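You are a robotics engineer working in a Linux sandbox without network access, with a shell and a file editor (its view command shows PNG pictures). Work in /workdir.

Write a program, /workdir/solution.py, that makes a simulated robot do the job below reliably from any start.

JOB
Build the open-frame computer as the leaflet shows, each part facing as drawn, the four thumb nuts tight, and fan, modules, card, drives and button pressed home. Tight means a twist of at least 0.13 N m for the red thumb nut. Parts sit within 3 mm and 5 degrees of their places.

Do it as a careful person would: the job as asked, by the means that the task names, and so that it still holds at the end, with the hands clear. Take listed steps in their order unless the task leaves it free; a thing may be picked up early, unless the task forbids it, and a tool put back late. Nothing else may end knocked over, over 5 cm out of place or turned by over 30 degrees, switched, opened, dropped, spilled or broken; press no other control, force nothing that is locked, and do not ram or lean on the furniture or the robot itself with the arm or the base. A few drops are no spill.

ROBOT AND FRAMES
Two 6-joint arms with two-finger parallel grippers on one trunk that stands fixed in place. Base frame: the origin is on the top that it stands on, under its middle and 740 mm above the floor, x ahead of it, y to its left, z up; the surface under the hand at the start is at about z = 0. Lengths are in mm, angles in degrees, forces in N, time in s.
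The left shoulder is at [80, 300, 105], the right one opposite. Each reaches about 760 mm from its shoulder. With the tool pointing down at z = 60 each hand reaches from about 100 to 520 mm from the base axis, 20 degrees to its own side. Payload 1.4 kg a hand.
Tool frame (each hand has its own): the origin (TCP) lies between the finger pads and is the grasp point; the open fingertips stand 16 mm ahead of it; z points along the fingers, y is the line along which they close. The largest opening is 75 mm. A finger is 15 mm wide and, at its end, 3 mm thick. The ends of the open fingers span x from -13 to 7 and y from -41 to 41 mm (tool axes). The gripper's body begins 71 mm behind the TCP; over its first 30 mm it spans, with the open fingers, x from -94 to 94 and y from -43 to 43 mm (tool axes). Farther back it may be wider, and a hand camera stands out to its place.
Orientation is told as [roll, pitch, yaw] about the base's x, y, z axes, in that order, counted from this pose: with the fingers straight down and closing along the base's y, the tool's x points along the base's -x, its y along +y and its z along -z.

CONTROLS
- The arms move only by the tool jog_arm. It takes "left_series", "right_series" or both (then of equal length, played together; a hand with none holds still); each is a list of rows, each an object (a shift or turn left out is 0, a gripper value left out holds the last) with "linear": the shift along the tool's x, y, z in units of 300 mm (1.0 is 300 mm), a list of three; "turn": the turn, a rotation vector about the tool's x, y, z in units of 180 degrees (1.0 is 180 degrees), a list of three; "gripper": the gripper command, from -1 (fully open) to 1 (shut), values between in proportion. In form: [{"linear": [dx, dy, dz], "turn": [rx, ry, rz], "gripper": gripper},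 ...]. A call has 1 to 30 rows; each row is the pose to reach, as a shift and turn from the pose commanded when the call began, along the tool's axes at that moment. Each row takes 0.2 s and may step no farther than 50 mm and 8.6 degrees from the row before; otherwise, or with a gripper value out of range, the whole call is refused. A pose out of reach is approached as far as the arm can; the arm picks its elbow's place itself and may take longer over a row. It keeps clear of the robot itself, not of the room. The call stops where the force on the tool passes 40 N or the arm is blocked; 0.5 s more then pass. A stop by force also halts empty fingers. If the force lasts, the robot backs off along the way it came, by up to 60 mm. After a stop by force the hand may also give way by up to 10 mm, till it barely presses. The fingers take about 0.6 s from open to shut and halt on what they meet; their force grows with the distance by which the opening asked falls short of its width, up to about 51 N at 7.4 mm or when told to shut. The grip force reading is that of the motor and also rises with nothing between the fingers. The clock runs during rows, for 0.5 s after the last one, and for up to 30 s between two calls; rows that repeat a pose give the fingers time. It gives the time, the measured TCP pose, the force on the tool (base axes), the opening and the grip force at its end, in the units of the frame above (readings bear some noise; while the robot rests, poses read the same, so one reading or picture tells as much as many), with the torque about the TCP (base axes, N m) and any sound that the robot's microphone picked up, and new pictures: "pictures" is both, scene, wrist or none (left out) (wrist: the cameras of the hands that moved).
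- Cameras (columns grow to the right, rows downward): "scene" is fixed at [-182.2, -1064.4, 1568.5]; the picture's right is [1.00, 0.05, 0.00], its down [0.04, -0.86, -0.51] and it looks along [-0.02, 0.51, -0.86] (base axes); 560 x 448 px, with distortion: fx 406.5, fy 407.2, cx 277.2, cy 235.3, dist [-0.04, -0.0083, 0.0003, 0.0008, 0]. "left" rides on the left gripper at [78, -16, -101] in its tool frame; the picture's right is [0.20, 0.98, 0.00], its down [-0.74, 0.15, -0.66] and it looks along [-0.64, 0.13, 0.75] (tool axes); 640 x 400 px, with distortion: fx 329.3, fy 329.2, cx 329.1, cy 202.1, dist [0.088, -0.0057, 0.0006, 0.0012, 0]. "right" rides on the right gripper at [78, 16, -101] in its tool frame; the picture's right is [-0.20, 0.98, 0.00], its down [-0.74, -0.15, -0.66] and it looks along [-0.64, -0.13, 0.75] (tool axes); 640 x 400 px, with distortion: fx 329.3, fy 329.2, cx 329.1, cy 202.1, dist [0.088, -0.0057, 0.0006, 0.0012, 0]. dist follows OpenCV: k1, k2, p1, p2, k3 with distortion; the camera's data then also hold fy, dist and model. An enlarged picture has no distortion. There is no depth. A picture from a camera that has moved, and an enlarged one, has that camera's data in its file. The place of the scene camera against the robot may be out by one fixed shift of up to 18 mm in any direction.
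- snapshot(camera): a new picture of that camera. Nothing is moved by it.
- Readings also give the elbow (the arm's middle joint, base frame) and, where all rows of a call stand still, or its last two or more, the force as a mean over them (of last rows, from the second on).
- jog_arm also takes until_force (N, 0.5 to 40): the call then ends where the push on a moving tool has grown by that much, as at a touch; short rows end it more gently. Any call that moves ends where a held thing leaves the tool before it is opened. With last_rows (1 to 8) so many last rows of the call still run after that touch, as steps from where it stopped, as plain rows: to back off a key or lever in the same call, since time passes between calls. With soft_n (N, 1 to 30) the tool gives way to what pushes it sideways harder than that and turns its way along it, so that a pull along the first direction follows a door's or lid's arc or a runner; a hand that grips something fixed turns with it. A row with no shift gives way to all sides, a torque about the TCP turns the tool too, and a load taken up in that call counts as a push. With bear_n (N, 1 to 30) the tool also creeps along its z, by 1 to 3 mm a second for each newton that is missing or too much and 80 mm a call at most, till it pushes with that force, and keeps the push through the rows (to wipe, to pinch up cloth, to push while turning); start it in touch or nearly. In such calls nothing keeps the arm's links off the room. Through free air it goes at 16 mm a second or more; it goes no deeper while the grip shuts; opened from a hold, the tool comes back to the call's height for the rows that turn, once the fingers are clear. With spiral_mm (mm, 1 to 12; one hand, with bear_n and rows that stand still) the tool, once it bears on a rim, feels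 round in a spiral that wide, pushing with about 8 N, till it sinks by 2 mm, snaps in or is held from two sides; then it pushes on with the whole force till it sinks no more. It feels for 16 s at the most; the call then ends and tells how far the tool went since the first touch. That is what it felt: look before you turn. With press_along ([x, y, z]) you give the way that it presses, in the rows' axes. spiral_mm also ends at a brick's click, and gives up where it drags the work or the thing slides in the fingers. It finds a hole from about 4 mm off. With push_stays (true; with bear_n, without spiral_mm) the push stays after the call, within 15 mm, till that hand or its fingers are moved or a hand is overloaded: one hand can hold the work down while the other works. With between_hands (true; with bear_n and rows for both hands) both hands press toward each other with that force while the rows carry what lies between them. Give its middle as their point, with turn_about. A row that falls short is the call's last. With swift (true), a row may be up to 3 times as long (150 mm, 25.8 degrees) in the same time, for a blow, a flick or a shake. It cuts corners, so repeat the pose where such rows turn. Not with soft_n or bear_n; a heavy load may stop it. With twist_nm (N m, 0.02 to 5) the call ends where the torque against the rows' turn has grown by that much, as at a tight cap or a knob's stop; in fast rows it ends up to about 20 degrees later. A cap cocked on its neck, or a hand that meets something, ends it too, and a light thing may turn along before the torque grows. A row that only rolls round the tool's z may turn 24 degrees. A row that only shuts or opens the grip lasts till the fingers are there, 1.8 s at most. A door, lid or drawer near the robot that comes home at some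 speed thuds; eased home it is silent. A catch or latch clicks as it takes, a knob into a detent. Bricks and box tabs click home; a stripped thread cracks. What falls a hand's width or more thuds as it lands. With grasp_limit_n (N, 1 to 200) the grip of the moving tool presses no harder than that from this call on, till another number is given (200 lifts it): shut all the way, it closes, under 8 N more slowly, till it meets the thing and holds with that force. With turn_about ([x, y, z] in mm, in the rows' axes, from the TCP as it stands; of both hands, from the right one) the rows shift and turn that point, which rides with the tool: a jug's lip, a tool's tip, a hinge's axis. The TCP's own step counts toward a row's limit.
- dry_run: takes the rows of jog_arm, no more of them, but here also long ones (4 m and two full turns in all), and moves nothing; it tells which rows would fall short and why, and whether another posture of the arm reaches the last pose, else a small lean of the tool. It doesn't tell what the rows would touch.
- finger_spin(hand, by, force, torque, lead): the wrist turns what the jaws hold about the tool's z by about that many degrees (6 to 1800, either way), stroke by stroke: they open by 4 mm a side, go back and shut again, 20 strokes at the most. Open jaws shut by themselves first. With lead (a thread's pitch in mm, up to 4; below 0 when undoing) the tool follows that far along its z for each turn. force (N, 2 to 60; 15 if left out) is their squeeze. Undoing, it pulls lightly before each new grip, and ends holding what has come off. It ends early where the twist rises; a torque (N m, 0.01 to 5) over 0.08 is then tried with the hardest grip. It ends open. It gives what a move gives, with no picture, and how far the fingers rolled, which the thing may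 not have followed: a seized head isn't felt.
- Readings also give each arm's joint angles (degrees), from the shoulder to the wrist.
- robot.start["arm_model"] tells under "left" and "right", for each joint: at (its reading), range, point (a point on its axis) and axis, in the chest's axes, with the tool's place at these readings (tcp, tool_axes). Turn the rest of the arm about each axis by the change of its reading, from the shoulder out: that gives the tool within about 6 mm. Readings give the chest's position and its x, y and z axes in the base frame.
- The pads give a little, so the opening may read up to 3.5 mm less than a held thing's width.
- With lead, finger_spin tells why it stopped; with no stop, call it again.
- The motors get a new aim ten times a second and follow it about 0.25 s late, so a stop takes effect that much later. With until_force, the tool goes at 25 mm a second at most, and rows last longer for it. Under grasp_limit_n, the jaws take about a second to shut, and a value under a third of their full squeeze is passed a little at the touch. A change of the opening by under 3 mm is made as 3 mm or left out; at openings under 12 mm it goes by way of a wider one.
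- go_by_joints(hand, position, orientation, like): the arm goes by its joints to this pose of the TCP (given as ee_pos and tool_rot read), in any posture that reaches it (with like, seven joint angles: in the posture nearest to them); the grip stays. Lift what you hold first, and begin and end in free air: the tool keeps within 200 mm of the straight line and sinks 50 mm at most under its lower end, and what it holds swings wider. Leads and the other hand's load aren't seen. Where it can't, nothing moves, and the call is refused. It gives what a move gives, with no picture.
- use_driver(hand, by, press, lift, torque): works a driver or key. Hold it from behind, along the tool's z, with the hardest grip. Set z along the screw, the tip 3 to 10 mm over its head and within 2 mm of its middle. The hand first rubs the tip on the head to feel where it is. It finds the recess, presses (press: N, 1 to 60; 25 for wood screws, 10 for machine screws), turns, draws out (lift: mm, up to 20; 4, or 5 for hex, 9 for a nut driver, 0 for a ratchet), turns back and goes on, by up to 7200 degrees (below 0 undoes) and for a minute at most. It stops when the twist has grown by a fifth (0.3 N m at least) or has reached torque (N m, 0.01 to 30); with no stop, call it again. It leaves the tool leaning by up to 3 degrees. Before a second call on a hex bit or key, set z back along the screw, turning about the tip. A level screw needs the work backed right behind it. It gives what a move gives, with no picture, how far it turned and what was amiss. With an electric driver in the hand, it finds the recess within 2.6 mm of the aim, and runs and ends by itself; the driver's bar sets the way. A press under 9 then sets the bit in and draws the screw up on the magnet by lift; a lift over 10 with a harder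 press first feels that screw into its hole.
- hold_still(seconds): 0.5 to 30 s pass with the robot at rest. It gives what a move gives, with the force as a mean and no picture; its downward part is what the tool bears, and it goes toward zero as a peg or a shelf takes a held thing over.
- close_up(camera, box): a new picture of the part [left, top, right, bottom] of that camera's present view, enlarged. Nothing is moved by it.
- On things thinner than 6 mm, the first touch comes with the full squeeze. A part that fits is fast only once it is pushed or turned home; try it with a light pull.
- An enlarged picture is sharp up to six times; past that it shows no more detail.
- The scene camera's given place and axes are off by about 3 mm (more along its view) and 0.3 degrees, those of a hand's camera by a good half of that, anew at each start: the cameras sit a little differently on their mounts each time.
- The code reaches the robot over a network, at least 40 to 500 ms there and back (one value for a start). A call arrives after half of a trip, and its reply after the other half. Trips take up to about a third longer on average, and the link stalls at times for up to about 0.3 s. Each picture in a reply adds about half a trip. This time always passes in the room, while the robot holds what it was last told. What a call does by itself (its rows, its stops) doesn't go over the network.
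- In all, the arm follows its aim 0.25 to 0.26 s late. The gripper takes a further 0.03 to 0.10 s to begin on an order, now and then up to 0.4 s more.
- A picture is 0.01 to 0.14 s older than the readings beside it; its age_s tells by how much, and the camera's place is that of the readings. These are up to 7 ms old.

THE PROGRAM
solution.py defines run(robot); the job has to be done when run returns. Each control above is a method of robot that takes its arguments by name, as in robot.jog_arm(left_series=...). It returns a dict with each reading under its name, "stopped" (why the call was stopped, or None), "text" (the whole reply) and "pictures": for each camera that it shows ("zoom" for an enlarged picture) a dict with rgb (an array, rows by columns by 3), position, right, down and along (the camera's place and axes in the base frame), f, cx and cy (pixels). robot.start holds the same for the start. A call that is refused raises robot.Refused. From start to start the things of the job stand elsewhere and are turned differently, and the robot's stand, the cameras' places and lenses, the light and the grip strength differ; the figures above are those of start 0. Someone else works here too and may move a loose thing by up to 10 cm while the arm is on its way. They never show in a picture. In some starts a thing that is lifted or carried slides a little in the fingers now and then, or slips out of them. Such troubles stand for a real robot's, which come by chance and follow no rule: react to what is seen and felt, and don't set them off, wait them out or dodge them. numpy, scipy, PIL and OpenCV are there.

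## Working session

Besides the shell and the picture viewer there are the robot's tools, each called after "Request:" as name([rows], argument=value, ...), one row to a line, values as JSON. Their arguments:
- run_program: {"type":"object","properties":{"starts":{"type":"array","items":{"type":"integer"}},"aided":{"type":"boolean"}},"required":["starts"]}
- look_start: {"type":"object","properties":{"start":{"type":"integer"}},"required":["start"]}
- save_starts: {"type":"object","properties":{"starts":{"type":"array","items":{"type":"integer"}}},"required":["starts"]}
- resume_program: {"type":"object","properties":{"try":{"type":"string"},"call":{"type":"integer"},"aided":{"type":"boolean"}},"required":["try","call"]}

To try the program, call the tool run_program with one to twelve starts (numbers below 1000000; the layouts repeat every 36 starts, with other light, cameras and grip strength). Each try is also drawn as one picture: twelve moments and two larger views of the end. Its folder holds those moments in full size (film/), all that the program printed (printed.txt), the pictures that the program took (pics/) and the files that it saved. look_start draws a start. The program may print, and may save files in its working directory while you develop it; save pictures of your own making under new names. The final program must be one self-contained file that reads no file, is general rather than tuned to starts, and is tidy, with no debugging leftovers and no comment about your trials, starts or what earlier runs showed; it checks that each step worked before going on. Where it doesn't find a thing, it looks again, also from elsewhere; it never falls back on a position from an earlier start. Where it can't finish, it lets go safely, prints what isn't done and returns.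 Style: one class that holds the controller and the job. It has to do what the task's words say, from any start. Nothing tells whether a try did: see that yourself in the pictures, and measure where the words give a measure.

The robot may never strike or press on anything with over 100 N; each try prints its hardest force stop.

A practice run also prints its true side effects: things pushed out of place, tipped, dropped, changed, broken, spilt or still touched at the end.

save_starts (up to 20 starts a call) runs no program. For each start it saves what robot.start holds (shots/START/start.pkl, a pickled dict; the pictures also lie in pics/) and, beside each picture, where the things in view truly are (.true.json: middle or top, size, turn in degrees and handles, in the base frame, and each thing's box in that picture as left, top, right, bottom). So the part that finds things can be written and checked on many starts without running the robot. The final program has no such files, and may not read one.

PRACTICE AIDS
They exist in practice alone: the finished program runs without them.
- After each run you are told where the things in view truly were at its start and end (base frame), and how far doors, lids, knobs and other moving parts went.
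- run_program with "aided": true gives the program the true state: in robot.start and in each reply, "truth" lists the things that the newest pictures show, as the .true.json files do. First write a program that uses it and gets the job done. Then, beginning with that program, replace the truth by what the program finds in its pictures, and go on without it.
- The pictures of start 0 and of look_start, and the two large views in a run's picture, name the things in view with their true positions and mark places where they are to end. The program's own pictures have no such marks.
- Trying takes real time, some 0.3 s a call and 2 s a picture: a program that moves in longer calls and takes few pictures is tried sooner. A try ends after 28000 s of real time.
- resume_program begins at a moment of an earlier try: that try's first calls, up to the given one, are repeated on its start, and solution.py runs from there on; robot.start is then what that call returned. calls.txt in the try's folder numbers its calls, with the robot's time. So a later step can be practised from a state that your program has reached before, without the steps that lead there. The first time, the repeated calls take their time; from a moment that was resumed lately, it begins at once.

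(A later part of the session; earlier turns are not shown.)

```bash
cd /workdir; cat src/f_find.py src/g_plan.py
```

```text
    # ------------------------------------------------------------ finding the parts

    def missing(self):
        return list(KIT - Counter(thing.kind for thing in self.things))

    def read_colours(self, view):
        """Judges the view's colours against the table's. Returns whether the table's colour is known."""
        arm, camera, (height, width) = view.arm, self.camera(view.arm), view.valid.shape
        v, u = np.mgrid[1:height:3, 1:width:3]
        sight = rays(view, np.c_[u.ravel(), v.ravel()])
        down = sight @ camera[:3, :3].T
        masks = (cast(self.scene(view)[:2], sight, view.up)[1] >= 0,
                 on_table(camera[:3, 3] - down * camera[2, 3] / np.minimum(down[:, 2:], -1e-3)))
        hands, table = (cv2.resize(cv2.dilate(mask.reshape(u.shape).astype(np.uint8), np.ones((3, 3))), (width, height)) > 0
                        for mask in masks)
        view.open = view.valid & ~hands
        view.unexplained = view.open & table
        tones = np.log(cv2.GaussianBlur(view.rgb.astype(np.float32), (0, 0), .6) + 10) @ OPPONENT.T.astype(np.float32)
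        wood = tones[view.unexplained & (tones[..., 1] > .12) & (tones[..., 2] > .2)]
        if len(wood) > 5000:
            arm.woods.append(np.median(wood, 0))
        if arm.woods:
            view.maps = colour_maps(tones - np.median(arm.woods[-1:] * (len(arm.woods) // 2) + arm.woods, 0))
        return bool(arm.woods)

    def recognise(self, view, sought, T, place, agreement):
        """Checks a spotted part by its edges, then takes it for a known thing or a new one. Returns the thing, or None."""
        arm, kind, model = view.arm, sought.kind, SHAPES[sought.kind]
        back, turns, W = inv(self.camera(arm)), PARTS[kind].turns if kind in PARTS else [EYE], T @ place
        known = min((thing for thing in self.all_of(kind) if thing.holder is None and not any(thing is one for one in view.matched)),
                    key=lambda thing: norm(thing.T[:3, 3] - W[:3, 3]), default=None)
        if known is not None:
            W = min((W @ turn for turn in turns), key=lambda turned: norm(between(known.T, turned)[3:]))
        H = self.sensitivity(arm, W)
        doubt, tilt = np.sqrt(np.diag(H @ self.cov @ H.T)), np.array(TILT.get(kind, (.15, .15)))
        lean = np.eye(3) + np.outer(*2 * [inv(back @ W)[:3, 3] / norm(inv(back @ W)[:3, 3])]) * (doubt[2] / (.05 * model.radius + 1.5)) ** 2
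        cov = block_diag(lean * (.05 * model.radius + 1.5) ** 2, np.diag((np.r_[tilt + .4, 5] * DEG + doubt[3:]) ** 2))
        others = self.scene(view)[:2] + [(one, back @ T @ there) for one, there in sought.members if there is not place]
        found = fit(view, model, back @ W, cov, others, self.rng)
        self.note('spotted', view, (kind, agreement, found, W))
        if found is None or found.count < 15 or not found.good or found.score * agreement < CONVINCING:
            return None
        if known is not None:
            prior, H = self.expect(arm, known)
            step, room = between(prior, found.M), H @ self.cov @ H.T + inv(found.info + inv(cov)) + spread(.7, .5)
            step[5] *= len(turns) < 5
            if step @ inv(room) @ step > 35:
                if norm(step[:3]) < 18 + .1 * model.radius and norm(step[3:]) < 12 * DEG:
                    self.cov += self.upset(None if known.placed else known, arm)
                else:
                    known = None
        if known is None:
            A = adjoint(pose(W[:3, :3].T @ T[:3, :3]))
            known = self.add_thing(kind, W, A @ spread([40, 40, .4], [*tilt, 15]) @ A.T)
        self.learn(view, known, found)
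        known.merit = min(known.merit + found.score * agreement, 1.2)
        return known

    def discover(self, view, patterns=DELIVERED):
        """Finds things in a wide view by their colours."""
        view.matched = []
        for sought in patterns if self.read_colours(view) else ():
            camera, tried = self.camera(view.arm), []
            for agreement, T in spot(view, camera, sought, self.rng):
                if agreement < .45 or len(tried) > 5 or any(norm(between(T, other)[:3]) < (1.2 if good else .15) * sought.radius and
                                                            (good or abs(between(T, other)[5]) < .3 or sought.radius < 25)
                                                            for other, good in tried):
                    continue
                things = []
                for place in sought.places:
                    drift = self.camera(view.arm) @ inv(camera) @ T
                    level = at(drift[0, 3], drift[1, 3], 0, np.arctan2(drift[1, 0], drift[0, 0]) / DEG)
                    things += filter(None, [self.recognise(view, sought, level, place, agreement)])
                    view.matched += things[-1:]
                tried.append((T, bool(things)))
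                if things:
                    hull = np.concatenate([apply(inv(camera) @ T @ place, model.hull) for model, place in sought.members])
                    outline = cv2.convexHull(project(view, hull[hull[:, 2] > 20]).astype(np.int32))
                    view.unexplained &= cv2.fillConvexPoly(np.zeros(view.open.shape, np.uint8), outline, 1) == 0
            self.weed(view, sought.kind)

    def weed(self, view, kind):
        """Drops the least convincing things of a kind where they overlap or are too many."""
        for thing in self.all_of(kind):
            X = apply(inv(self.camera(view.arm)) @ self.where(thing), thing.shape.hull)
            if not any(thing is one for one in view.matched) and X[:, 2].min() > 20 and lookup(view.open, project(view, X)).mean() > .9:
                thing.merit *= .6
        kept = []
        for thing in sorted(self.all_of(kind), key=lambda one: -one.merit - 9 * (one.holder is not None or one.placed and kind != 'frame')):
            if len(kept) < KIT[kind] and all(norm(self.where(thing)[:3, 3] - self.where(one)[:3, 3]) > 13 for one in kept):
                kept.append(thing)
            else:
                self.things = [one for one in self.things if one is not thing]

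    def add_stands(self):
        """Puts each stand where the parts are that rest on it."""
        for sought in DELIVERED:
            poses = [thing.T for thing in self.all_of(sought.kind) if thing.holder is None and not thing.placed
                     and abs(thing.T[2, 3] - sought.places[0][2, 3]) < 3 and thing.T[2, 2] > .98]
            if sought.stand and len(poses) == len(sought.places):
                mean = np.mean(poses, 0)
                T = at(mean[0, 3], mean[1, 3], 0, np.arctan2(mean[1, 0], mean[0, 0]) / DEG)
                if not any(norm(between(T, stand.T)[:3]) < 8 for stand in self.all_of(sought.stand)):
                    self.things = [thing for thing in self.things if thing.kind != sought.stand]
                    self.add_thing(sought.stand, T, spread([3, 3, .3], [.15, .15, 2]))

    def survey(self, arm, roll, phase=0.):
        """Sweeps the camera over the arm's half of the table."""
        for swing in (np.arange(-100, 101, 28.5) + phase) * arm.side * np.sign(roll):
            T = arm.home @ at(yaw=swing) @ at(285 - 45 * (abs(swing) > 60), 0, 75, 0, -16) @ at(yaw=roll * arm.side) @ DOWN
            if self.travel(arm, self.solve(arm, T)):
                self.discover(self.take(arm))

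    def overlook(self, point):
        """Takes a camera to some place from which it looks down on a point. Returns its arm, or None."""
        for arm in sorted(self.free_arms(), key=lambda arm: norm(arm.home[:3, 3] - point) * self.rng.uniform(1, 1.3)):
            q, distance, sight = self.vantages(arm, point)
            room, costs = self.obstacles(arm), np.abs(distance - 230) / 60 + 3 * sight[:, 2] + self.rng.random(len(q))
            for k in np.argsort(costs)[:30]:
                if self.frames(arm, q[k])[6, 2, 3] > 130 and self.clearance(arm, q[k], arm.width, room)[0] > 28:
                    if self.travel(arm, q[k]):
                        return arm
                    break

    def search(self, kinds):
        """Looks again till all things of these kinds are known: where one was last seen, then everywhere."""
        def done():
            return not set(kinds) & set(self.missing())

        for spread_out in (0, 0, 50, 80, 80, 120, 120):
            if self.last_seen is not None and not done():
                arm = self.overlook(np.r_[self.last_seen[:2, 3] + self.rng.normal(0, spread_out, 2), 10])
                if arm is not None:
                    self.discover(self.take(arm))
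        for arm, roll in itertools.product(self.free_arms(), (-50, 20, 95)):
            if not done():
                self.park(self.partner(arm))
                self.survey(arm, roll, self.rng.uniform(-14, 14))
        self.add_stands()

    def free_arms(self):
        return [arm for arm in self.arms if arm.held is None]

    def begin(self):
        for arm in self.arms:
            self.sync(arm)
            self.calibrate_mount(arm)
            self.slide(arm, at(-50, 0, 45) @ self.tool(arm), 15)
            self.set_fingers(arm, 0)
            self.park(arm)
        for arm in self.arms:
            for roll in (-85, 85):
                self.survey(arm, roll)
            self.park(arm)
        self.search(KIT)
    # ------------------------------------------------------------ choosing grips and ways

    def reach_cost(self, arm, tools, lift):
        """How hard it is to reach tool poses, back off from them and lift from them."""
        stops = np.stack([tools, tools @ at(z=-BACK), at(z=lift) @ tools])
        slack = self.slack(arm, self.solve(arm, stops)).min(0)
        return np.where(slack > 2.5, 3 * np.exp(-np.maximum(slack, 0) / 7), np.inf)

    def crowding(self, arm, tool, width, room):
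        """What it costs to work this close to other things."""
        q = self.solve(arm, np.array([tool, tool @ at(z=-BACK / 2), tool @ at(z=-BACK)]))
        least = self.clearance(arm, q, width, room, wary=True).min()
        if least > 0:
            return 3 * np.exp(-least / 2)
        return 3 - least if least > -8 and self.clearance(arm, q, width, room).min() > 0 else np.inf

    def opening(self, thing, width, putting=False):
        return np.minimum(width + 2 * (3.5 if putting else PARTS[thing.kind].play), OPEN)

    def all_grips(self, thing):
        """The grips on a thing, the one with which it is held as it has come to be."""
        tools = PARTS[thing.kind].grips.copy()
        if thing.holder is not None:
            tools[thing.holder.grip] = inv(thing.T)
        return tools

    def station(self, thing, T, putting):
        """The costs of taking a thing from T, or putting it there, for each arm (rows) and grip, and a function that
        tells for one of them what crowding adds and which way round the thing is best put."""
        part, rooms = PARTS[thing.kind], [self.obstacles(arm, [(thing, T)], parked=True) for arm in self.arms]
        tools = T @ (part.turns if putting else EYE[None]) @ self.all_grips(thing)[:, None]
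        costs = np.array([self.reach_cost(arm, tools, part.mouth + 18 if putting else part.rise + 5) for arm in self.arms])
        costs += (part.costs / 2 + 5 * (1 + tools[:, 0, 2, 2]))[:, None]

        @functools.cache
        def crowded(side, k):
            width = self.opening(thing, part.widths[k], putting)
            (turn,), cost = cheapest(costs[side, k], lambda turn: self.crowding(self.arms[side], at(z=2) @ tools[k, turn],
                                                                                width, rooms[side]))
            return np.inf if cost == np.inf else cost - costs[side, k].min(), part.turns[turn]

        return costs.min(2) + thing.shunned, crowded

    def outset(self, thing):
        """As station, for a thing where it is now."""
        if thing.holder is None:
            return self.station(thing, thing.T, False)
        costs = np.full((2, len(PARTS[thing.kind].grips)), np.inf)
        costs[int(thing.holder.side < 0), thing.holder.grip] = 0
        return costs, lambda side, k: (0, EYE)

    def carriage(self, taking, putting):
        """The best arm and grip for two stations, and its cost."""
        def extra(side, k):
            cost = taking[1](side, k)[0]
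            return cost + putting[1](side, k)[0] if cost < np.inf else cost

        (side, k), cost = cheapest(taking[0] + putting[0], extra)
        return Record(cost=cost, holds=[(self.arms[side], k)], spot=None)

    def relay(self, thing, taking, putting):
        """The best way to a spot on the table from which the thing can be taken on with another grip or arm."""
        part, room = PARTS[thing.kind], self.obstacles(self.arms[0], [(thing, None)], parked=True)
        spots = [at(x, y, 0, yaw) for x, y, yaw in self.rng.uniform([120, -450, 0], [450, 450, 360], (500, 3))]
        free = np.array([gap(room, T[None, :3, 3] + [0, 0, 90], np.array([60.])) > 0 and
                         gap(room, apply(at(z=31) @ T, thing.shape.hull), np.zeros(len(thing.shape.hull))) >= 30 for T in spots])
        spots = np.array(spots)[free][:200]
        tools = spots[:, None] @ self.all_grips(thing)
        there = np.stack([self.reach_cost(arm, tools, 25) + 5 * (1 + tools[..., 2, 2]) for arm in self.arms], 1)
        alike = cdist((part.turns[:, None] @ part.grips).reshape(-1, 16), part.grips.reshape(-1, 16)).argmin(1)
        first = taking[0][:, alike.reshape(len(part.turns), -1)].min(1)
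        ways = {}

        def extra(s):
            ways[s] = self.carriage(taking, self.station(thing, spots[s], True))
            return ways[s].cost + self.carriage(self.station(thing, spots[s], False), putting).cost - costs[s]

        costs = (there + first).min((1, 2)) + (there + putting[0]).min((1, 2))
        (s,), cost = cheapest(costs, extra, 8)
        return Record(cost=cost + 4, holds=ways[s].holds if cost < np.inf else [], spot=spots[s])

    def meeting(self, thing, left, right):
        """The best pose in the air at which both arms can hold a thing with these grips, and its cost."""
        part, grips, count = PARTS[thing.kind], self.all_grips(thing)[[left, right]], 5000
        poses = np.tile(EYE, (count, 1, 1))
        poses[:, :3, :3] = Rotation.random(count, self.rng).as_matrix()
        poses[:, :3, 3] = self.rng.uniform([220, -90, 190], [440, 90, 340], (count, 3)) - poses[:, :3, :3] @ thing.shape.middle
        costs = sum(self.reach_cost(arm, poses @ grip, 0) for arm, grip in zip(self.arms, grips))
        width = self.opening(thing, part.widths[left])

        def extra(k):
            q = [self.solve(arm, poses[k] @ grip) for arm, grip in zip(self.arms, grips)]
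            rooms = [self.obstacles(arm, [(thing, poses[k])], other=(q[1 - side], width)) for side, arm in enumerate(self.arms)]
            return sum(self.crowding(arm, poses[k] @ grip, width, room) for arm, grip, room in zip(self.arms, grips, rooms))

        (k,), cost = cheapest(costs, extra, 6)
        return poses[k], cost

    def passage(self, thing, taking, putting):
        """The best chain of hands and grips that pass a thing on in the air."""
        part, gaps = PARTS[thing.kind], hand_gaps(thing.kind)
        passing = np.where(gaps > 2, 4 + 5 * np.exp(-np.maximum(gaps, 0) / 12) + (part.costs + part.costs[:, None]) / 4, np.inf)
        first, last, known = taking[0].copy(), putting[0].copy(), set()
        for _ in range(300):
            layers = [first]
            for _ in range(3):
                layers.append(np.array([(passing + layers[-1][1]).min(1), (passing.T + layers[-1][0]).min(1)]))
            totals = np.array(layers[1:]) + last
            count, side, k = np.unravel_index(totals.argmin(), totals.shape)
            if totals.min() == np.inf:
                break
            holds = [(side, k)]
            for layer in layers[count::-1]:
                side, k = 1 - side, ((passing.T if side else passing)[k] + layer[1 - side]).argmin()
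                holds.insert(0, (side, k))
            pairs = [(a[1], b[1]) if a[0] == 0 else (b[1], a[1]) for a, b in zip(holds, holds[1:])]
            checks = [(first, holds[0], lambda *hold: taking[1](*hold)), (last, holds[-1], lambda *hold: putting[1](*hold))]
            checks += [(passing, pair, lambda *pair: self.meeting(thing, *pair)[::-1]) for pair in pairs]
            checks = [(costs, index, check) for costs, index, check in checks if (id(costs), index) not in known]
            if not checks:
                return Record(cost=totals.min(), holds=[(self.arms[side], k) for side, k in holds], spot=None)
            costs, index, check = checks[0]
            known.add((id(costs), index))
            extra = check(*index)[0]
            costs[index] += max(extra - 1.5, 0) if costs is passing else extra
        return Record(cost=np.inf)

    def best_way(self, things, goal):
        """Which of these things to take to the goal, and how."""
        stations = [(thing, self.outset(thing), self.station(thing, goal, True)) for thing in things]
        ways = [(self.carriage(taking, putting), thing) for thing, taking, putting in stations]
        if min(way.cost for way, _ in ways) > (9 if PARTS[things[0].kind].stands else 14):
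            detour = self.relay if PARTS[things[0].kind].stands else self.passage
            ways += [(detour(*station), station[0]) for station in stations]
        return min(ways, key=lambda way: way[0].cost)
```

```bash
cd /workdir; cat src/h_hand.py src/i_nuts.py src/j_job.py src/z_dev.py
```

```text
    # ------------------------------------------------------------ taking and putting

    def by_size(self):
        return sorted((thing for thing in self.things if thing.kind != 'leaflet'), key=lambda thing: -thing.shape.radius)

    def hosts(self):
        return [thing for thing in self.things if thing.kind in ('frame', 'board') and thing.placed]

    def inspect(self, arm, thing, wider=0., beside=()):
        """Looks closely at a thing. Returns whether it was made out."""
        middle = apply(self.where(thing), thing.shape.middle)
        return self.look(arm, [*beside, thing], middle, 2 * thing.shape.radius + 30 + wider, thing)

    def withdraw(self, arm, distance):
        """Backs the hand off along its fingers, even where its commanded pose isn't known."""
        if arm.synced:
            self.slide(arm, self.tool(arm) @ at(z=-distance), 8)
        else:
            self.drive(arm, posture(arm.home, np.array([chain(arm.home, arm.cmd)[6] @ at(z=-back) for back in np.linspace(4, distance + 5, 6)])))
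            arm.cmd = arm.read

    def grasp(self, arm, thing, k):
        """Shuts the fingers on a thing that rests somewhere or that the other hand holds."""
        part, giver = PARTS[thing.kind], thing.holder
        grip, width = part.grips[k], self.opening(thing, part.widths[k], thing.placed)
        beside = self.hosts() * thing.placed

        def tool(back):
            return self.where(thing) @ grip @ at(z=-back)

        need(self.travel(arm, self.solve(arm, tool(BACK)), width), 'no way to it')
        self.set_fingers(arm, width)
        self.look(arm, self.by_size(), subject=thing)
        if not (self.inspect(arm, thing, 15, beside) or self.inspect(arm, thing, 90, beside)):
            if giver is None and not thing.placed:
                self.forget(thing)
            raise RuntimeError('it is not where it was seen')
        self.slide(arm, tool(20))
        self.inspect(arm, thing, 0, beside)
        self.settle(arm, EYE, tool(20), [2, 1.2, 4, 2, 2, 2])
        self.slide(arm, tool(0), 5)
        self.inspect(arm, thing, 0, beside)
        self.settle(arm, EYE, tool(0), [1, 1, 1.5, 1.5, 3, 2])
        self.set_fingers(arm, 0)
        if abs(arm.width - part.widths[k] + 1.2) > 3.5:
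            self.set_fingers(arm, width)
            self.withdraw(arm, BACK)
            raise RuntimeError('the fingers missed it')
        pads = at(z=PAD)
        slip = between(pads, inv(self.tool(arm)) @ tool(0) @ pads) * [1, 0, 1, 0, 1, 0]
        T = nudge(pads, slip) @ inv(grip @ pads)
        A = adjoint(inv(T) @ pads)
        arm.held, arm.grip = thing, k
        self.restart(thing, T, A @ spread([1, .4, 1], [1, 2.5, 1]) @ A.T, arm)
        if giver is not None:
            giver.held = None
            self.set_fingers(giver, width)
            self.withdraw(giver, BACK)

    def pick(self, arm, thing, k):
        self.park(self.partner(arm))
        thing.origin = thing.T
        self.grasp(arm, thing, k)
        self.slide(arm, at(z=PARTS[thing.kind].rise + 5) @ self.tool(arm), 6)
        self.inspect(arm, thing)

    def hand_over(self, thing, arm, k):
        """Passes a held thing on to this arm."""
        giver = thing.holder
        T, cost = self.meeting(thing, *(k, giver.grip)[::arm.side])
        need(cost < np.inf, 'the hands cannot meet')
        need(self.travel(giver, self.solve(giver, T @ inv(thing.T))), 'no way to the other hand')
        self.inspect(giver, thing)
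        self.grasp(arm, thing, k)
        self.inspect(giver, thing)
        self.inspect(arm, thing)

    def release(self, arm):
        """Opens the fingers and backs off."""
        thing, arm.held = arm.held, None
        self.restart(thing, self.where(thing), spread(1, 1.5))
        self.set_fingers(arm, self.opening(thing, PARTS[thing.kind].widths[arm.grip], True))
        self.withdraw(arm, BACK)

    def facing(self, thing, goal):
        """The turn of the goal that suits the grip with which a thing is held."""
        costs, crowded = self.station(thing, goal, True)
        hold = int(thing.holder.side < 0), thing.holder.grip
        need(costs[hold] < np.inf and crowded(*hold)[0] < np.inf, 'its place is out of reach with this grip')
        return crowded(*hold)[1]

    def put_down(self, thing, spot):
        arm, spot = thing.holder, spot @ self.facing(thing, spot)
        above = at(z=PARTS[thing.kind].rise + 10) @ spot @ inv(thing.T)
        need(self.travel(arm, self.solve(arm, above)), 'no way to the table')
        self.look(arm, self.by_size(), subject=thing)
        self.slide(arm, at(z=6) @ spot @ inv(thing.T), 5)
        self.dip(arm, thing.T, self.where(thing)[2, 3] - spot[2, 3] + 6)
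        self.release(arm)
        shift = between(spot, thing.T) * [1, 1, 0, 0, 0, 1]
        self.restart(thing, nudge(spot, shift), spread([2, 2, .3], [.15, .15, 3]))
        self.inspect(arm, thing, 15)

    def bring(self, things, goal):
        """Takes one of these things in a grip with which it can be put at the goal."""
        for _ in range(3):
            way, thing = self.best_way(things, goal)
            self.note('way', way, thing)
            need(way.cost < np.inf, 'it is out of reach')
            self.current, self.holds, things = thing, way.holds, [thing]
            if thing.holder is None:
                self.pick(way.holds[0][0], thing, way.holds[0][1])
            for arm, k in way.holds[1:]:
                self.hand_over(thing, arm, k)
            if way.spot is None:
                return thing
            self.put_down(thing, way.spot)
        raise RuntimeError('no grip suits its place')

    # ------------------------------------------------------------ fitting parts

    def offset(self, thing, host, seat):
        """The step from a seat, turned as suits the thing, to the thing."""
        steps = [between(self.where(host) @ seat @ turn, self.where(thing)) for turn in PARTS[thing.kind].turns]
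        return min(steps, key=lambda step: abs(step[5]))

    def press(self, arm, force, sideways=(0, 0, 0)):
        """Pushes a held thing down, and then also sideways, with a growing force, and eases off again."""
        start, q, point = arm.cmd, self.joints(arm), self.where(arm.held)[:3, 3]
        down, aside = force * self.thrust(arm, q, point), self.thrust(arm, q, point, sideways)
        shares = [(min(step / (3 if np.any(sideways) else 6), 1), np.clip(step / 5 - .4, 0, 1)) for step in range(1, 9)]
        if self.drive(arm, [np.clip(start + a * down + b * aside, LOW, HIGH) for a, b in shares]):
            self.note('pressed', arm)
            self.drive(arm, [start] * 3)

    def insert(self, thing, host, seat):
        """Guides a held thing into its seat while both cameras look on, and pushes it home if the grip is central."""
        arm, part, partner = thing.holder, PARTS[thing.kind], self.partner(thing.holder)
        seat, size = seat @ self.facing(thing, self.where(host) @ seat), 2 * thing.shape.radius + 30
        allowed = [.45, .45, 1, 1.8, 1.8, 1e3 if part.round else .5 / thing.shape.radius / DEG]

        def goal(height):
            return self.where(host) @ seat @ at(z=height)

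        def height():
            return between(goal(0), self.where(thing))[2]

        def on_rim():
            return part.mouth > 3 and height() > part.mouth - .7

        def check(wider=0):
            point = goal(height() / 2 + part.mouth / 2)[:3, 3]
            return any([self.look(eye, self.hosts() + [thing], point, size + wider, thing) for eye in eyes])

        def align():
            self.slide(arm, goal(part.mouth + 6) @ inv(thing.T), 5)
            for _ in range(4):
                check()
                above = height() - part.mouth
                if not 3 < above < 10:
                    self.dip(arm, thing.T, above - 6)
                if not self.settle(arm, thing.T, goal(part.mouth - 1), allowed, True, 4) and 3 < above < 10:
                    break

        def lower():
            for _ in range(8):
                before = height()
                if before > part.rest + 1:
                    self.slide(arm, goal(max(before - 12, part.rest - 3)) @ inv(thing.T), 4, 0)
                if height() > before - 2:
                    break

        self.park(partner)
        need(self.travel(arm, self.solve(arm, goal(part.mouth + 18) @ inv(thing.T))), 'no way to its place')
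        eyes = [arm] + [partner] * self.watch(partner, goal(part.mouth + 5)[:3, 3], thing, spread(allowed[:3], allowed[3:]))
        for eye in eyes:
            self.look(eye, self.by_size(), subject=thing)
        check(30)
        self.snapped, self.aim = False, (thing, goal)
        central = norm(apply(inv(thing.T), (0, 0, PAD))[:2]) < 13
        for attempt in range(5):
            if not arm.synced:
                self.sync(arm)
            align()
            self.note('settled', arm)
            self.dip(arm, thing.T, height() - part.mouth + 8)
            check()
            self.note('dipped', arm)
            for _ in range(2):
                if on_rim():
                    way = (goal(height()) - self.where(thing))[:3, 3] + self.rng.normal(0, [.2, .2, 0])
                    self.press(arm, 3.5, 2.2 * way / norm(way))
                    check()
                    self.note('felt', arm)
            if on_rim():
                continue
            lower()
            for force in (part.push, part.push + 5)[:1 + part.snaps] if central or not part.snaps else [5]:
                if arm.synced and not self.snapped:
                    self.press(arm, force)
            check()
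            self.note('down', arm)
            if self.snapped or height() < part.rest + 1.6:
                self.release(arm)
                thing.placed = True
                check(20)
                self.note('released', arm)
                return
        self.slide(arm, goal(part.mouth + 18) @ inv(thing.T), 5)
        raise RuntimeError('it does not go in')

    def press_home(self, thing):
        """Takes a thing that lies loose in its seat by the middle and pushes it home."""
        part = PARTS[thing.kind]
        costs, crowded = self.station(thing, thing.T, True)
        (side, k), cost = cheapest(costs + 10 * part.costs, lambda *hold: crowded(*hold)[0])
        need(cost < np.inf, 'it cannot be pressed home')
        arm = self.arms[side]
        thing.T = thing.T @ crowded(side, k)[1]
        self.park(self.partner(arm))
        self.grasp(arm, thing, k)
        self.note('regrip', arm)
        self.dip(arm, thing.T, 3)
        self.press(arm, part.push + 3)
        self.release(arm)
        self.inspect(arm, thing, 20, self.hosts())
        self.note('home', arm)

    # ------------------------------------------------------------ turning nuts

    def stroke(self, arm, nut, seat):
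        """The best way for an arm to turn a nut on its seat: its worth, and the tool poses of a stroke in the seat's frame."""
        room, best = self.obstacles(arm, [(nut, None)], parked=True), (0, None)
        for lean in (0, 10, -10, 20, -20, 30, -30, 40, -40):
            if best[0] < LONGEST_STROKE - abs(lean):
                tools = np.array([T for T, _, _ in grips(18, range(720, 0, -6), [(0, 0, 14.5)], [lean])])
                q = self.solve(arm, seat @ tools[:60])
                free = np.minimum(self.slack(arm, q), self.slack(arm, self.solve(arm, at(z=25) @ seat @ tools[:60]))) > 4
                free[free] = self.clearance(arm, q[free], NUT_OPENING, room, wary=True) > .5
                for usable, run in itertools.groupby(range(120), lambda k: free[k % 60]):
                    run = list(run)
                    spare = max(len(run) - LONGEST_STROKE // 6, 0) // 2
                    run = run[spare:len(run) - spare]
                    if usable and 6 * len(run) - abs(lean) > best[0]:
                        best = 6 * len(run) - abs(lean), tools[run]
        return best

    def sweep(self, arm, tools, push=0., **options):
        """Takes the tool through poses, one a row, pushing down."""
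        q = self.solve(arm, tools)
        directions = np.clip(np.diff(q, axis=0, prepend=[self.joints(arm)]) / .1, -1, 1)
        commands = [self.command(arm, goal, direction) + push * self.thrust(arm, goal, T[:3, 3])
                    for goal, direction, T in zip(q, directions, tools)]
        return self.drive(arm, np.clip(commands + commands[-1:], LOW, HIGH), swift=True, **options)

    def tighten(self, nut, host, seat):
        """Turns a nut down, stroke by stroke, till it is tight."""
        ways = [(self.stroke(arm, nut, self.where(host) @ seat), arm) for arm in self.arms]
        (worth, tools), arm = max(ways, key=lambda way: way[0][0])
        need(worth > 20, 'there is no room to turn it')

        def height():
            return between(self.where(host) @ seat, nut.T)[2]

        def axis():
            return self.where(host) @ seat @ at(z=max(height(), 0))

        def check():
            self.cov[nut.states, nut.states] += spread([.1, .1, 1], .1)
            self.look(arm, self.hosts() + [nut], axis()[:3, 3], 80, nut)
            self.note('turned', arm)

        def twist():
            self.sweep(arm, axis() @ tools[:1])
            self.set_fingers(arm, 0, grasp_limit_n=38)
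            done = 1
            for done in range(2, 12 * (height() < 1.7)):
                if done >= len(tools) or not self.sweep(arm, axis() @ tools[done - 1:done], 2):
                    break
                if self.reply[arm.name + '_ft_torque'][2] > TIGHT:
                    return True
            self.sweep(arm, axis() @ tools[done - 1:][::-2][::-1], 2)
            nut.T = nut.T @ at(z=-PITCH * (len(tools) - 1) / 60)
            return False

        self.park(self.partner(arm))
        arm.synced = False
        for count in range(int(5400 / worth)):
            if arm.synced:
                self.sweep(arm, axis() @ tools[::2][::-1])
            else:
                need(self.travel(arm, self.solve(arm, at(z=25) @ axis() @ tools[0]), NUT_OPENING), 'no way to it')
                self.set_fingers(arm, NUT_OPENING)
                check()
                self.slide(arm, axis() @ tools[0], 5)
            if count % 3 == 0:
                check()
            tight = twist()
            self.set_fingers(arm, NUT_OPENING, grasp_limit_n=200)
            if tight or not arm.synced:
                check()
                self.withdraw(arm, 25)
            if tight:
                return
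        self.withdraw(arm, 25)
        raise RuntimeError('it does not get tight')


    # ------------------------------------------------------------ the job

    def secure(self, thing, host, seat):
        """Makes a thing fast that has been put into its seat, and checks that it sits right."""
        part = PARTS[thing.kind]
        step = self.offset(thing, host, seat)
        if not self.snapped and (norm(step[:2]) > 5 or step[2] > part.rest + 3 or norm(step[3:5]) > 9 * DEG):
            thing.placed = False
            raise RuntimeError('it does not sit right')
        if thing.kind == 'nut':
            self.tighten(thing, host, seat)
        elif part.snaps and not self.snapped:
            self.press_home(thing)
            need(self.snapped, 'it does not snap in')

    def recover(self):
        """Frees the hands after a mishap, and sets the planner against the grips that led to it."""
        for arm, k in self.holds:
            grips = PARTS[self.current.kind].grips
            alike = np.exp(-norm(grips[:, :3, 3] - grips[k, :3, 3]) / 20 - norm((grips - grips[k])[:, :3, :3].reshape(-1, 9)))
            self.current.shunned = self.current.shunned + 2 * np.outer([arm.side > 0, arm.side < 0], alike)
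        self.holds = []
        for arm in self.arms:
            if arm.held is not None and arm.held.placed:
                self.release(arm)
            elif arm.held is None and not arm.parked:
                self.set_fingers(arm, arm.width + 4 * (arm.width > 3), grasp_limit_n=200)
                self.withdraw(arm, 25)

    def install(self, kind, host_kind, seat):
        """One step of the leaflet, begun anew whenever something goes wrong. Returns what is amiss, or None."""
        self.current, self.holds, amiss = None, [], None
        for attempt in range(8):
            try:
                if amiss is not None:
                    self.recover()
                self.search([kind, host_kind])
                self.allow_sliding()
                host, loose = self.all_of(host_kind), [thing for thing in self.all_of(kind) if not thing.placed]
                if self.current is None or not self.current.placed:
                    need(host and loose, 'it cannot be found')
                    held = [thing for thing in loose if thing.holder is not None]
                    self.insert(self.bring(held or loose, host[0].T @ seat), host[0], seat)
                self.secure(self.current, host[0], seat)
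                return None
            except (RuntimeError, self.robot.Refused) as trouble:
                amiss = str(trouble)
                print(f'{kind}: {amiss}')
        return amiss

    def finish(self):
        """Puts back what a hand still holds and takes the hands clear."""
        for arm in self.arms:
            for attempt in range(3):
                try:
                    if arm.held is not None and arm.held.placed:
                        self.release(arm)
                    elif arm.held is not None:
                        self.put_down(arm.held, arm.held.origin)
                    self.park(arm)
                except (RuntimeError, self.robot.Refused) as trouble:
                    print(f'{arm.name} hand: {trouble}')

    def build(self):
        self.begin()
        for number, (kind, host_kind, seat) in enumerate(STEPS):
            amiss = self.install(kind, host_kind, seat)
            if amiss is not None:
                print(f'Stopped at the {kind}: {amiss}. Not done:', ', '.join(step[0] for step in STEPS[number:]))
                break
        else:
            print('The computer is built.')
        self.finish()
    def note(self, *a):
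        pass
```

```bash
cd /workdir; cat dev/harness.py det1.py summ.py see.py ed.py mk.sh last.sh solution.py
```

```text
import sys,time,pickle,os
os.environ['OPENBLAS_NUM_THREADS']='1'
sys.path.insert(0,'/workdir/dev')
import core
from core import *
np.set_printoptions(precision=2,suppress=True,linewidth=220)
NAMES={'open frame':('frame',PLATE_Z-23),'green motherboard':('board',21.6-36),'white spacer':('spacer',-8),'red thumb nut':('nut',-10),'start button':('button',-12),'cpu chip':('chip',-2),
 'heat sink':('sink',-18),'heat sink fan':('fan',-8),'ram module':('module',-17),'graphics card':('card',-38),'solid-state drive':('drive',-50),'chip stand':('chip_stand',-7),
 'module stand':('module_stand',-5),'card stand':('card_stand',-8),'drive stand':('drive_stand',-11),'motherboard rest':('board_stand',-10),'computer leaflet':('leaflet',-133)}
def tpose(t):
    k,dz=NAMES[t['name']];c=t['centre'];return k,at(c[0],c[1],c[2]+dz,t['yaw'])@at(y=2.9*(k=='card'))
def ypr(T): return np.r_[T[:3,3],Rotation.from_matrix(T[:3,:3]).as_euler('ZYX',degrees=True)]
def dd(s): return np.r_[s[:3],s[3:]/DEG]
core.ypr=ypr;core.dd=dd
def overlay(view,items,others,s=1.):
    o=(255*(view.rgb[...,::-1]/255.)**.75).astype(np.uint8);o=cv2.resize(o,None,fx=s,fy=s,interpolation=cv2.INTER_CUBIC) if s!=1 else o.copy()
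    for m,M in items:
        e=visible_edges(view,m,M,[x for x in others if not np.allclose(x[1],M,atol=4) or x[0] is not m],900)
        if not len(e.u): continue
        off,q=edge_candidates(view,e,3,.8,3);good=(q*(np.abs(off)<1.3)).max(1)>.3
        for u,g in zip(e.u,good): cv2.circle(o,tuple(np.round(((u+.5)*s-.5)*8).astype(int)),6,(0,255,255) if g else (255,0,255),-1,cv2.LINE_AA,3)
    return o
class Spy:
    def __init__(s,r): sys.stdout=open('log.txt','w',1);s.r=r;s.start=r.start;s.Refused=r.Refused;s.truth=r.start.get('truth');s.n=0;s.t={};s.time=0
    def __getattr__(s,name):
        f=getattr(s.r,name)
        def g(**k):
            t=time.time();o=f(**k);s.n+=1;s.t[name]=s.t.get(name,0)+time.time()-t;s.time=o.get('time',s.time)
            if o.get('pictures'): s.truth=o.get('truth')
            if o.get('stopped'): print('  STOP',s.n,name,o['stopped'])
            for kk in o:
                if kk not in s.start and not kk.startswith('stop') and not o.get('pictures') and 'mean force' not in kk and 'joints allow' not in kk: print('  KEY',s.n,kk,o[kk])
            for l in o.get('text','').split('\n'):
                if l and not l.startswith(('time','left_','right_','chest','stop','heard')) and 'joints allow a turn' not in l and not o.get('pictures'): print('  #',s.n,l[:400])
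            return o
        return g
class Dev(Builder):
    cheat=False;verbose=0
    def __init__(s,robot):
        s.views=[];s.calls=[];s.t0=time.time();s.tm={};super().__init__(Spy(robot))
    def say(s,*a): print(f'[{s.robot.n} {s.robot.time:.0f}s {time.time()-s.t0:.0f}r]',*a,flush=True)
    def call(s,control,**k):
        o=super().call(control,**k)
        s.calls.append(dict(n=s.robot.n,control=control,stopped=o.get('stopped'),opts={a:b for a,b in k.items() if 'series' not in a},arms=[dict(cmd=a.cmd,read=a.read,synced=a.synced,F=o[a.name+'_force'],M=o[a.name+'_ft_torque'],w=a.width,held=a.held and a.held.kind,moved=a.name+'_series' in k) for a in s.arms]))
        return o
    def note(s,what,arm,thing=None):
        if what=='spotted':
            k,a,f,W=thing;r=s.views[arm.no];r.setdefault('spots',[]).append((k,float(a),0 if f is None else float(f.score),W[:2,3].round()))
            if f is not None and f.good and f.count>=15 and f.score*a>=CONVINCING: r['fits'].append((k,f.M,float(f.score),True,None))
            return
        if what=='way':
            s.say('WAY',thing.kind,ypr(s.where(thing))[[0,1,3]].round(),round(float(arm.cost),1),[(a.name,int(k),ypr(PARTS[thing.kind].grips[k]@at(z=PAD)@DOWN).round().astype(int).tolist()) for a,k in getattr(arm,'holds',[])],'' if getattr(arm,'spot',None) is None else ypr(arm.spot)[[0,1,3]].round());return
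        t,goal=s.aim;s.say(' ',what,t.kind,dd(between(goal(0),s.where(t))),'F',s.reply[arm.name+'_force'],'w',arm.width,f'v{len(s.views)-1}')
    def settle(s,arm,T,goal,allowed,*a,**k):
        n=s.robot.n;e0=dd(between(goal,s.tool(arm)@T));r=super().settle(arm,T,goal,allowed,*a,**k)
        if s.verbose and s.robot.n>n: s.say('   settle',r,s.robot.n-n,e0,'->',dd(between(goal,s.tool(arm)@T)))
        return r
    def checkpoint(s,name):
        d={k:v for k,v in s.__dict__.items() if k not in('robot','views','calls','t0','tm','reply','aim','holds')}
        d['reply']={k:v for k,v in s.reply.items() if k!='pictures'};d['n']=s.robot.n;d['time']=s.robot.time
        pickle.dump(d,open(f'ck_{s.robot.n}.pkl','wb'));s.say('CHECKPOINT',name)
    @classmethod
    def restore(c,robot,run,n):
        import glob
        s=c.__new__(c);d=pickle.load(open(glob.glob(f'/workdir/runs/{run}*')[0]+f'/ck_{n}.pkl','rb'));s.robot=Spy(robot);s.robot.n=d.pop('n');s.robot.time=d.pop('time')
        s.__dict__.update(d);s.views=[];s.calls=[];s.t0=time.time();s.tm={}
        for t in s.things: t.shape=SHAPES[t.kind];t.placed|=t.kind=='frame'
        s.__dict__.pop('verbose',0);s.snapped=False;s.holds=[];s.__dict__.setdefault('last_seen',None)
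        for t in s.things: t.__dict__.setdefault('shunned',0.);t.__dict__.setdefault('merit',1.);t.__dict__.setdefault('origin',t.T)
        if run<'033':
            for t in s.all_of('card'): t.T=t.T@at(y=2.9)
        for a in s.arms: a.__dict__.setdefault('woods',[]);a.drift=slice(a.states.stop-6,a.states.stop)
        return s
    def take(s,arm,point=None,size=60.):
        v=super().take(arm,point,size);v.no=len(s.views);v.truth=s.robot.truth
        os.makedirs('v',exist_ok=True);name=os.path.abspath(f'v/{v.no}.'+('png' if point is None and not getattr(s,'done',0) else 'jpg'));cv2.imwrite(name,v.rgb,[] if name[-3:]=='png' else [cv2.IMWRITE_JPEG_QUALITY,93,cv2.IMWRITE_JPEG_SAMPLING_FACTOR,cv2.IMWRITE_JPEG_SAMPLING_FACTOR_444])
        s.views.append(dict(file=name,f=v.f,centre=v.centre,valid=cv2.imencode('.png',v.valid.astype(np.uint8))[1],arm=arm.name,width=arm.width,mount=arm.mount,read=arm.read,cmd=arm.cmd,up=v.up,call=s.robot.n,truth=v.truth,fits=[],
            camera=s.tool(arm)@arm.mount,other=(s.partner(arm).width,s.tool(s.partner(arm))),things=[(t.kind,s.where(t)) for t in s.things]))
        return v
    def measure(s,view,thing,*a,**k):
        t=time.time();prior=inv(s.tool(view.arm)@view.arm.mount)@s.where(thing);f=super().measure(view,thing,*a,**k);s.tm['fit']=s.tm.get('fit',0)+time.time()-t
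        r=s.views[view.no];r['camera']=s.tool(view.arm)@view.arm.mount;r['things']=[(t.kind,s.where(t)) for t in s.things]
        if f is not None:
            r['fits'].append((thing.kind,f.M,float(f.score),bool(f.good),prior))
            if s.verbose>1 or (s.verbose and not f.good): print(f'    v{view.no} {thing.kind} score {f.score:.2f} n {f.count:.0f} step',dd(f.step),'' if f.good else 'BAD')
        return f
    def route(s,*a,**k):
        t=time.time();p=super().route(*a,**k);s.tm['route']=s.tm.get('route',0)+time.time()-t
        if p is None: s.say('NO ROUTE',a[0].name,s.joints(a[0]),a[1])
        return p
    def discover(s,view,*a,**k):
        if not s.cheat: return super().discover(view,*a,**k)
        for t in view.truth or []:
            if t['name'] not in NAMES: continue
            k,T=tpose(t)
            if not any(o.kind==k and norm(s.where(o)[:2,3]-T[:2,3])<15 for o in s.things) and (k in s.missing() or 'stand' in k):
                if s.last_seen is not None: s.say('REFOUND',t,'last',ypr(s.last_seen))
                s.add_thing(k,T,spread([1,1,3 if k=='frame' else .3],[3,.3,1] if k=='module' else [.15,2 if k=='card' else .15,1]) if k!='leaflet' else spread(10,3))
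        for t in sorted(s.things,key=lambda t:-t.shape.radius):
            if t.kind!='leaflet': s.measure(view,t)
    def install(s,kind,host,seat):
        r=super().install(kind,host,seat);t=s.current;H=s.all_of(host)[0].T@seat
        s.say('DONE' if r is None else 'GAVE UP',kind,'est',dd(s.offset(t,s.all_of(host)[0],seat)) if t is not None else '','true',[ypr(inv(H)@T)[:4] for T in s.truth_of(kind) if norm(T[:2,3]-H[:2,3])<15],s.snapped)
        s.done=getattr(s,'done',0)+(r is None);s.checkpoint(kind);return r
    def job(s,last=99):
        try:
            if not s.things: s.begin();s.checkpoint('survey')
            for st in STEPS[getattr(s,'done',0):last]:
                if s.install(*st) is not None: break
            s.finish()
        except Exception:
            import traceback;traceback.print_exc(file=sys.stdout)
        finally: s.dump()
    def truth_of(s,kind): return [tpose(t)[1] for t in s.robot.truth or [] if t['name'] in NAMES and NAMES[t['name']][0]==kind]
    def dump(s):
        pickle.dump(dict(views=s.views,calls=s.calls,things=[(t.kind,s.where(t)) for t in s.things],errors=[a.errors for a in s.arms]),open('log.pkl','wb'))
        s.say('times',{k:round(v) for k,v in {**s.robot.t,**s.tm}.items()})
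def load_view(r):
    rgb=cv2.imdecode(r['jpg'],1) if 'jpg' in r else cv2.imread(r['dir']+'/v/'+os.path.basename(r['file']) if 'dir' in r else r['file']);v=Record(rgb=rgb,f=r['f'],centre=r['centre'],valid=(np.unpackbits(r['valid'])[:rgb.size//3].reshape(rgb.shape[:2]) if 'jpg' in r else cv2.imdecode(r['valid'],0))>0,blurred={},up=r['up'])
    v.gripper=gripper_shape(r['width']);v.scene=[(v.gripper,inv(r['mount']))]+([(gripper_shape(r['other'][0]),inv(r['camera'])@r['other'][1])] if 'other' in r else [])+[(SHAPES[k],inv(r['camera'])@T) for k,T in r['things']];return v
# replays logged surveys through discover: det1.py run-glob...
import sys,glob;sys.path.insert(0,'/workdir/dev')
from harness import *
import harness
class Fake:
    start=pickle.load(open('/workdir/shots/0/start.pkl','rb'));Refused=RuntimeError
def replay(d,show=False):
    D=pickle.load(open(d+'/log.pkl','rb'));so=sys.stdout;os.chdir('/tmp');b=Dev(Fake());sys.stdout=so;os.chdir('/workdir');truth=[];t0=time.time()
    for r in D['views']:
        for t in r['truth'] or []:
            if t['name'] in NAMES and r['call']<=117 and not any(k==tpose(t)[0] and norm(T[:3,3]-tpose(t)[1][:3,3])<5 for k,T in truth): truth.append(tpose(t))
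    for a in b.arms: a.read=a.cmd=b.parking(a);a.width=0
    for i,r in enumerate(D['views']):
        if r['f']>400 or r['call']>117: continue
        a=b.arms[r['arm']=='right'];o=b.partner(a);b.note_reading(o,chain(o.home,b.parking(o))[6]);o.cmd=o.read;a.mount=r['mount'];a.cmd=r['cmd'];a.width=r['width'];b.note_reading(a,chain(a.home,r['read'])[6])
        v=load_view(r);v.arm=a;v.grippers=[gripper_shape(x.width) for x in b.arms];v.up=b.camera(a)[2,:3];v.no=len(b.views);r=dict(r,fits=[]);b.views.append(r)
        b.discover(v);r['camera']=b.camera(a);r['things']=[(t.kind,t.T) for t in b.things]
        if show: print(v.no,r['arm'][0],' '.join(f'{k[:4]}{x:.2f}*{y:.2f}'+('' if x*y>=CONVINCING else '!') for k,x,y,p in r.get('spots',[])))
    b.add_stands();out=[];E=[]
    for t in b.things:
        c=[min((between(G@turn,t.T) for turn in (PARTS[k].turns if k in PARTS else [EYE])),key=lambda s:abs(s[5])) for k,G in truth if k==t.kind]
        if not c: out.append(t.kind+'?');continue
        e=dd(min(c,key=lambda s:norm(s[:2])));E.append(norm(e[:2]))
        if norm(e[:2])>7 or abs(e[2])>2 or (abs(e[5])>4 and t.shape.radius>25): out.append(f'{t.kind}{t.T[:2,3].round()}err{e[[0,1,2,5]].round()}')
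    print(d.split('/')[-1],f'{time.time()-t0:.0f}s median {np.median(E):.1f} missing',[(k,[G[:2,3].round() for kk,G in truth if kk==k and not any(norm(G[:2,3]-t.T[:2,3])<15 for t in b.all_of(k))]) for k in b.missing()],*out,flush=True)
    os.makedirs('/workdir/runs/rep',exist_ok=True);pickle.dump(dict(views=b.views),open('/workdir/runs/rep/log.pkl','wb'))
if __name__=='__main__':
    ds=[d for a in sys.argv[1:] for d in sorted(glob.glob('/workdir/runs/'+a))]
    if len(ds)==1: replay(ds[0],True)
    else:
        from multiprocessing import Pool
        Pool(2).map(replay,ds,1)
import sys,glob,re
for d in sorted(glob.glob('/workdir/runs/'+sys.argv[1]+'*')):
    L=open(d+'/log.txt').read().split('\n');out=[];last=0;tr=[]
    for l in L:
        m=re.match(r'\[(\d+) (\d+)s (\d+)r\] (.*)',l)
        if m:
            n=int(m[1]);w=m[4].split()
            if w[0]=='CHECKPOINT': out.append(f'{w[1][:3]}{n-last}'+('{'+','.join(tr)+'}' if tr else ''));last=n;tr=[]
            elif w[0]=='GAVE': tr.append('GAVEUP')
            elif w[0]=='REFOUND': tr.append('refound')
            elif w[0]=='WAY':
                h=''.join(x[0] for x in re.findall(r"\('(left|right)'",l))+('T' if re.search(r'\] \[[-\d. ]+\]$',l) else '')
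                if len(h)>1: tr.append(h)
            elif w[0]=='times': out.append(f'| {m[3]}r')
        elif re.match(r'\w+( hand)?: ',l): tr.append(l.split(': ',1)[1].replace('it ','')[:22])
        elif 'STOP' in l: tr.append('STOP:'+re.sub(r'.*hand\): ','',l)[4:16])
        elif 'Traceback' in l: tr.append('CRASH')
    s=' '.join(out)+str(tr or '')
    s=re.sub(r'([^,{}]+)(,\1)+(?=[,}])',lambda m:m[1]+'*%d'%(m[0].count(',')+1),s)
    print(d.split('start')[1],s)
# see.py RUN cols scale ids...  (ids: n, a-b; 'c' prefix picks by call range; plain=1 env hides overlay)
import sys,glob;sys.path.insert(0,'/workdir/dev')
from harness import *
from mont import mont
D=pickle.load(open(glob.glob('/workdir/runs/'+sys.argv[1]+'*')[0]+'/log.pkl','rb'));ids=[];V=D['views']
for a in sys.argv[4:]:
    if a[0]=='c': lo,hi=map(int,a[1:].split('-'));ids+=[i for i,r in enumerate(V) if lo<=r['call']<=hi]
    elif a[0]=='-': ids+=list(range(len(V)))[int(a):]
    else: ids+=list(range(int(a.split('-')[0]),int(a.split('-')[-1])+1))
ims=[];lab=[]
for i in ids:
    r=V[i];v=load_view(r);items=[(SHAPES[f[0]],f[1]) for f in r['fits']] if not os.environ.get('all') else v.scene[1:]
    ims.append(np.ascontiguousarray(overlay(v,[] if os.environ.get('plain') else items,v.scene)[::-1,::-1]));lab.append(f"{i} c{r['call']} {r['arm'][0]} "+' '.join(f"{f[0][:4]}{f[2]:.2f}{'' if f[3] else '!'}" for f in r['fits'][:5]))
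cv2.imwrite('/tmp/m.png',mont(ims,int(sys.argv[2]),float(sys.argv[3]),lab))
def sub(p,*pairs):
    p='/workdir/'+p;s=open(p).read()
    for a,b in pairs:
        assert s.count(a)==1,(p,a,s.count(a));s=s.replace(a,b)
    open(p,'w').write(s)
def method(p,name,new):
    """replace the method/function `name` by new text"""
    import re
    p='/workdir/'+p;s=open(p).read();m=re.search(r'^( *)def '+name+r'\(',s,re.M);ind=m.group(1)
    e=re.search(r'^ {0,%d}\S'%len(ind),s[s.index('\n',m.start())+1:],re.M);end=len(s) if e is None else s.index('\n',m.start())+1+e.start()
    tail=s[m.start():end];gap=tail[len(tail.rstrip('\n')):]
    open(p,'w').write(s[:m.start()]+(new.strip('\n')+gap if new else '')+s[end:])
#!/bin/bash
cd /workdir/src; cat [a-z]_*.py > /workdir/dev/core.py
#!/bin/bash
cat $(ls -d /workdir/runs/${1}* | tail -1)/log.txt | cut -c1-${2:-190}
import sys; sys.path.insert(0,'/workdir/dev')
from harness import *
def run(robot):
    b=Dev(robot);b.cheat=True;b.job()
```

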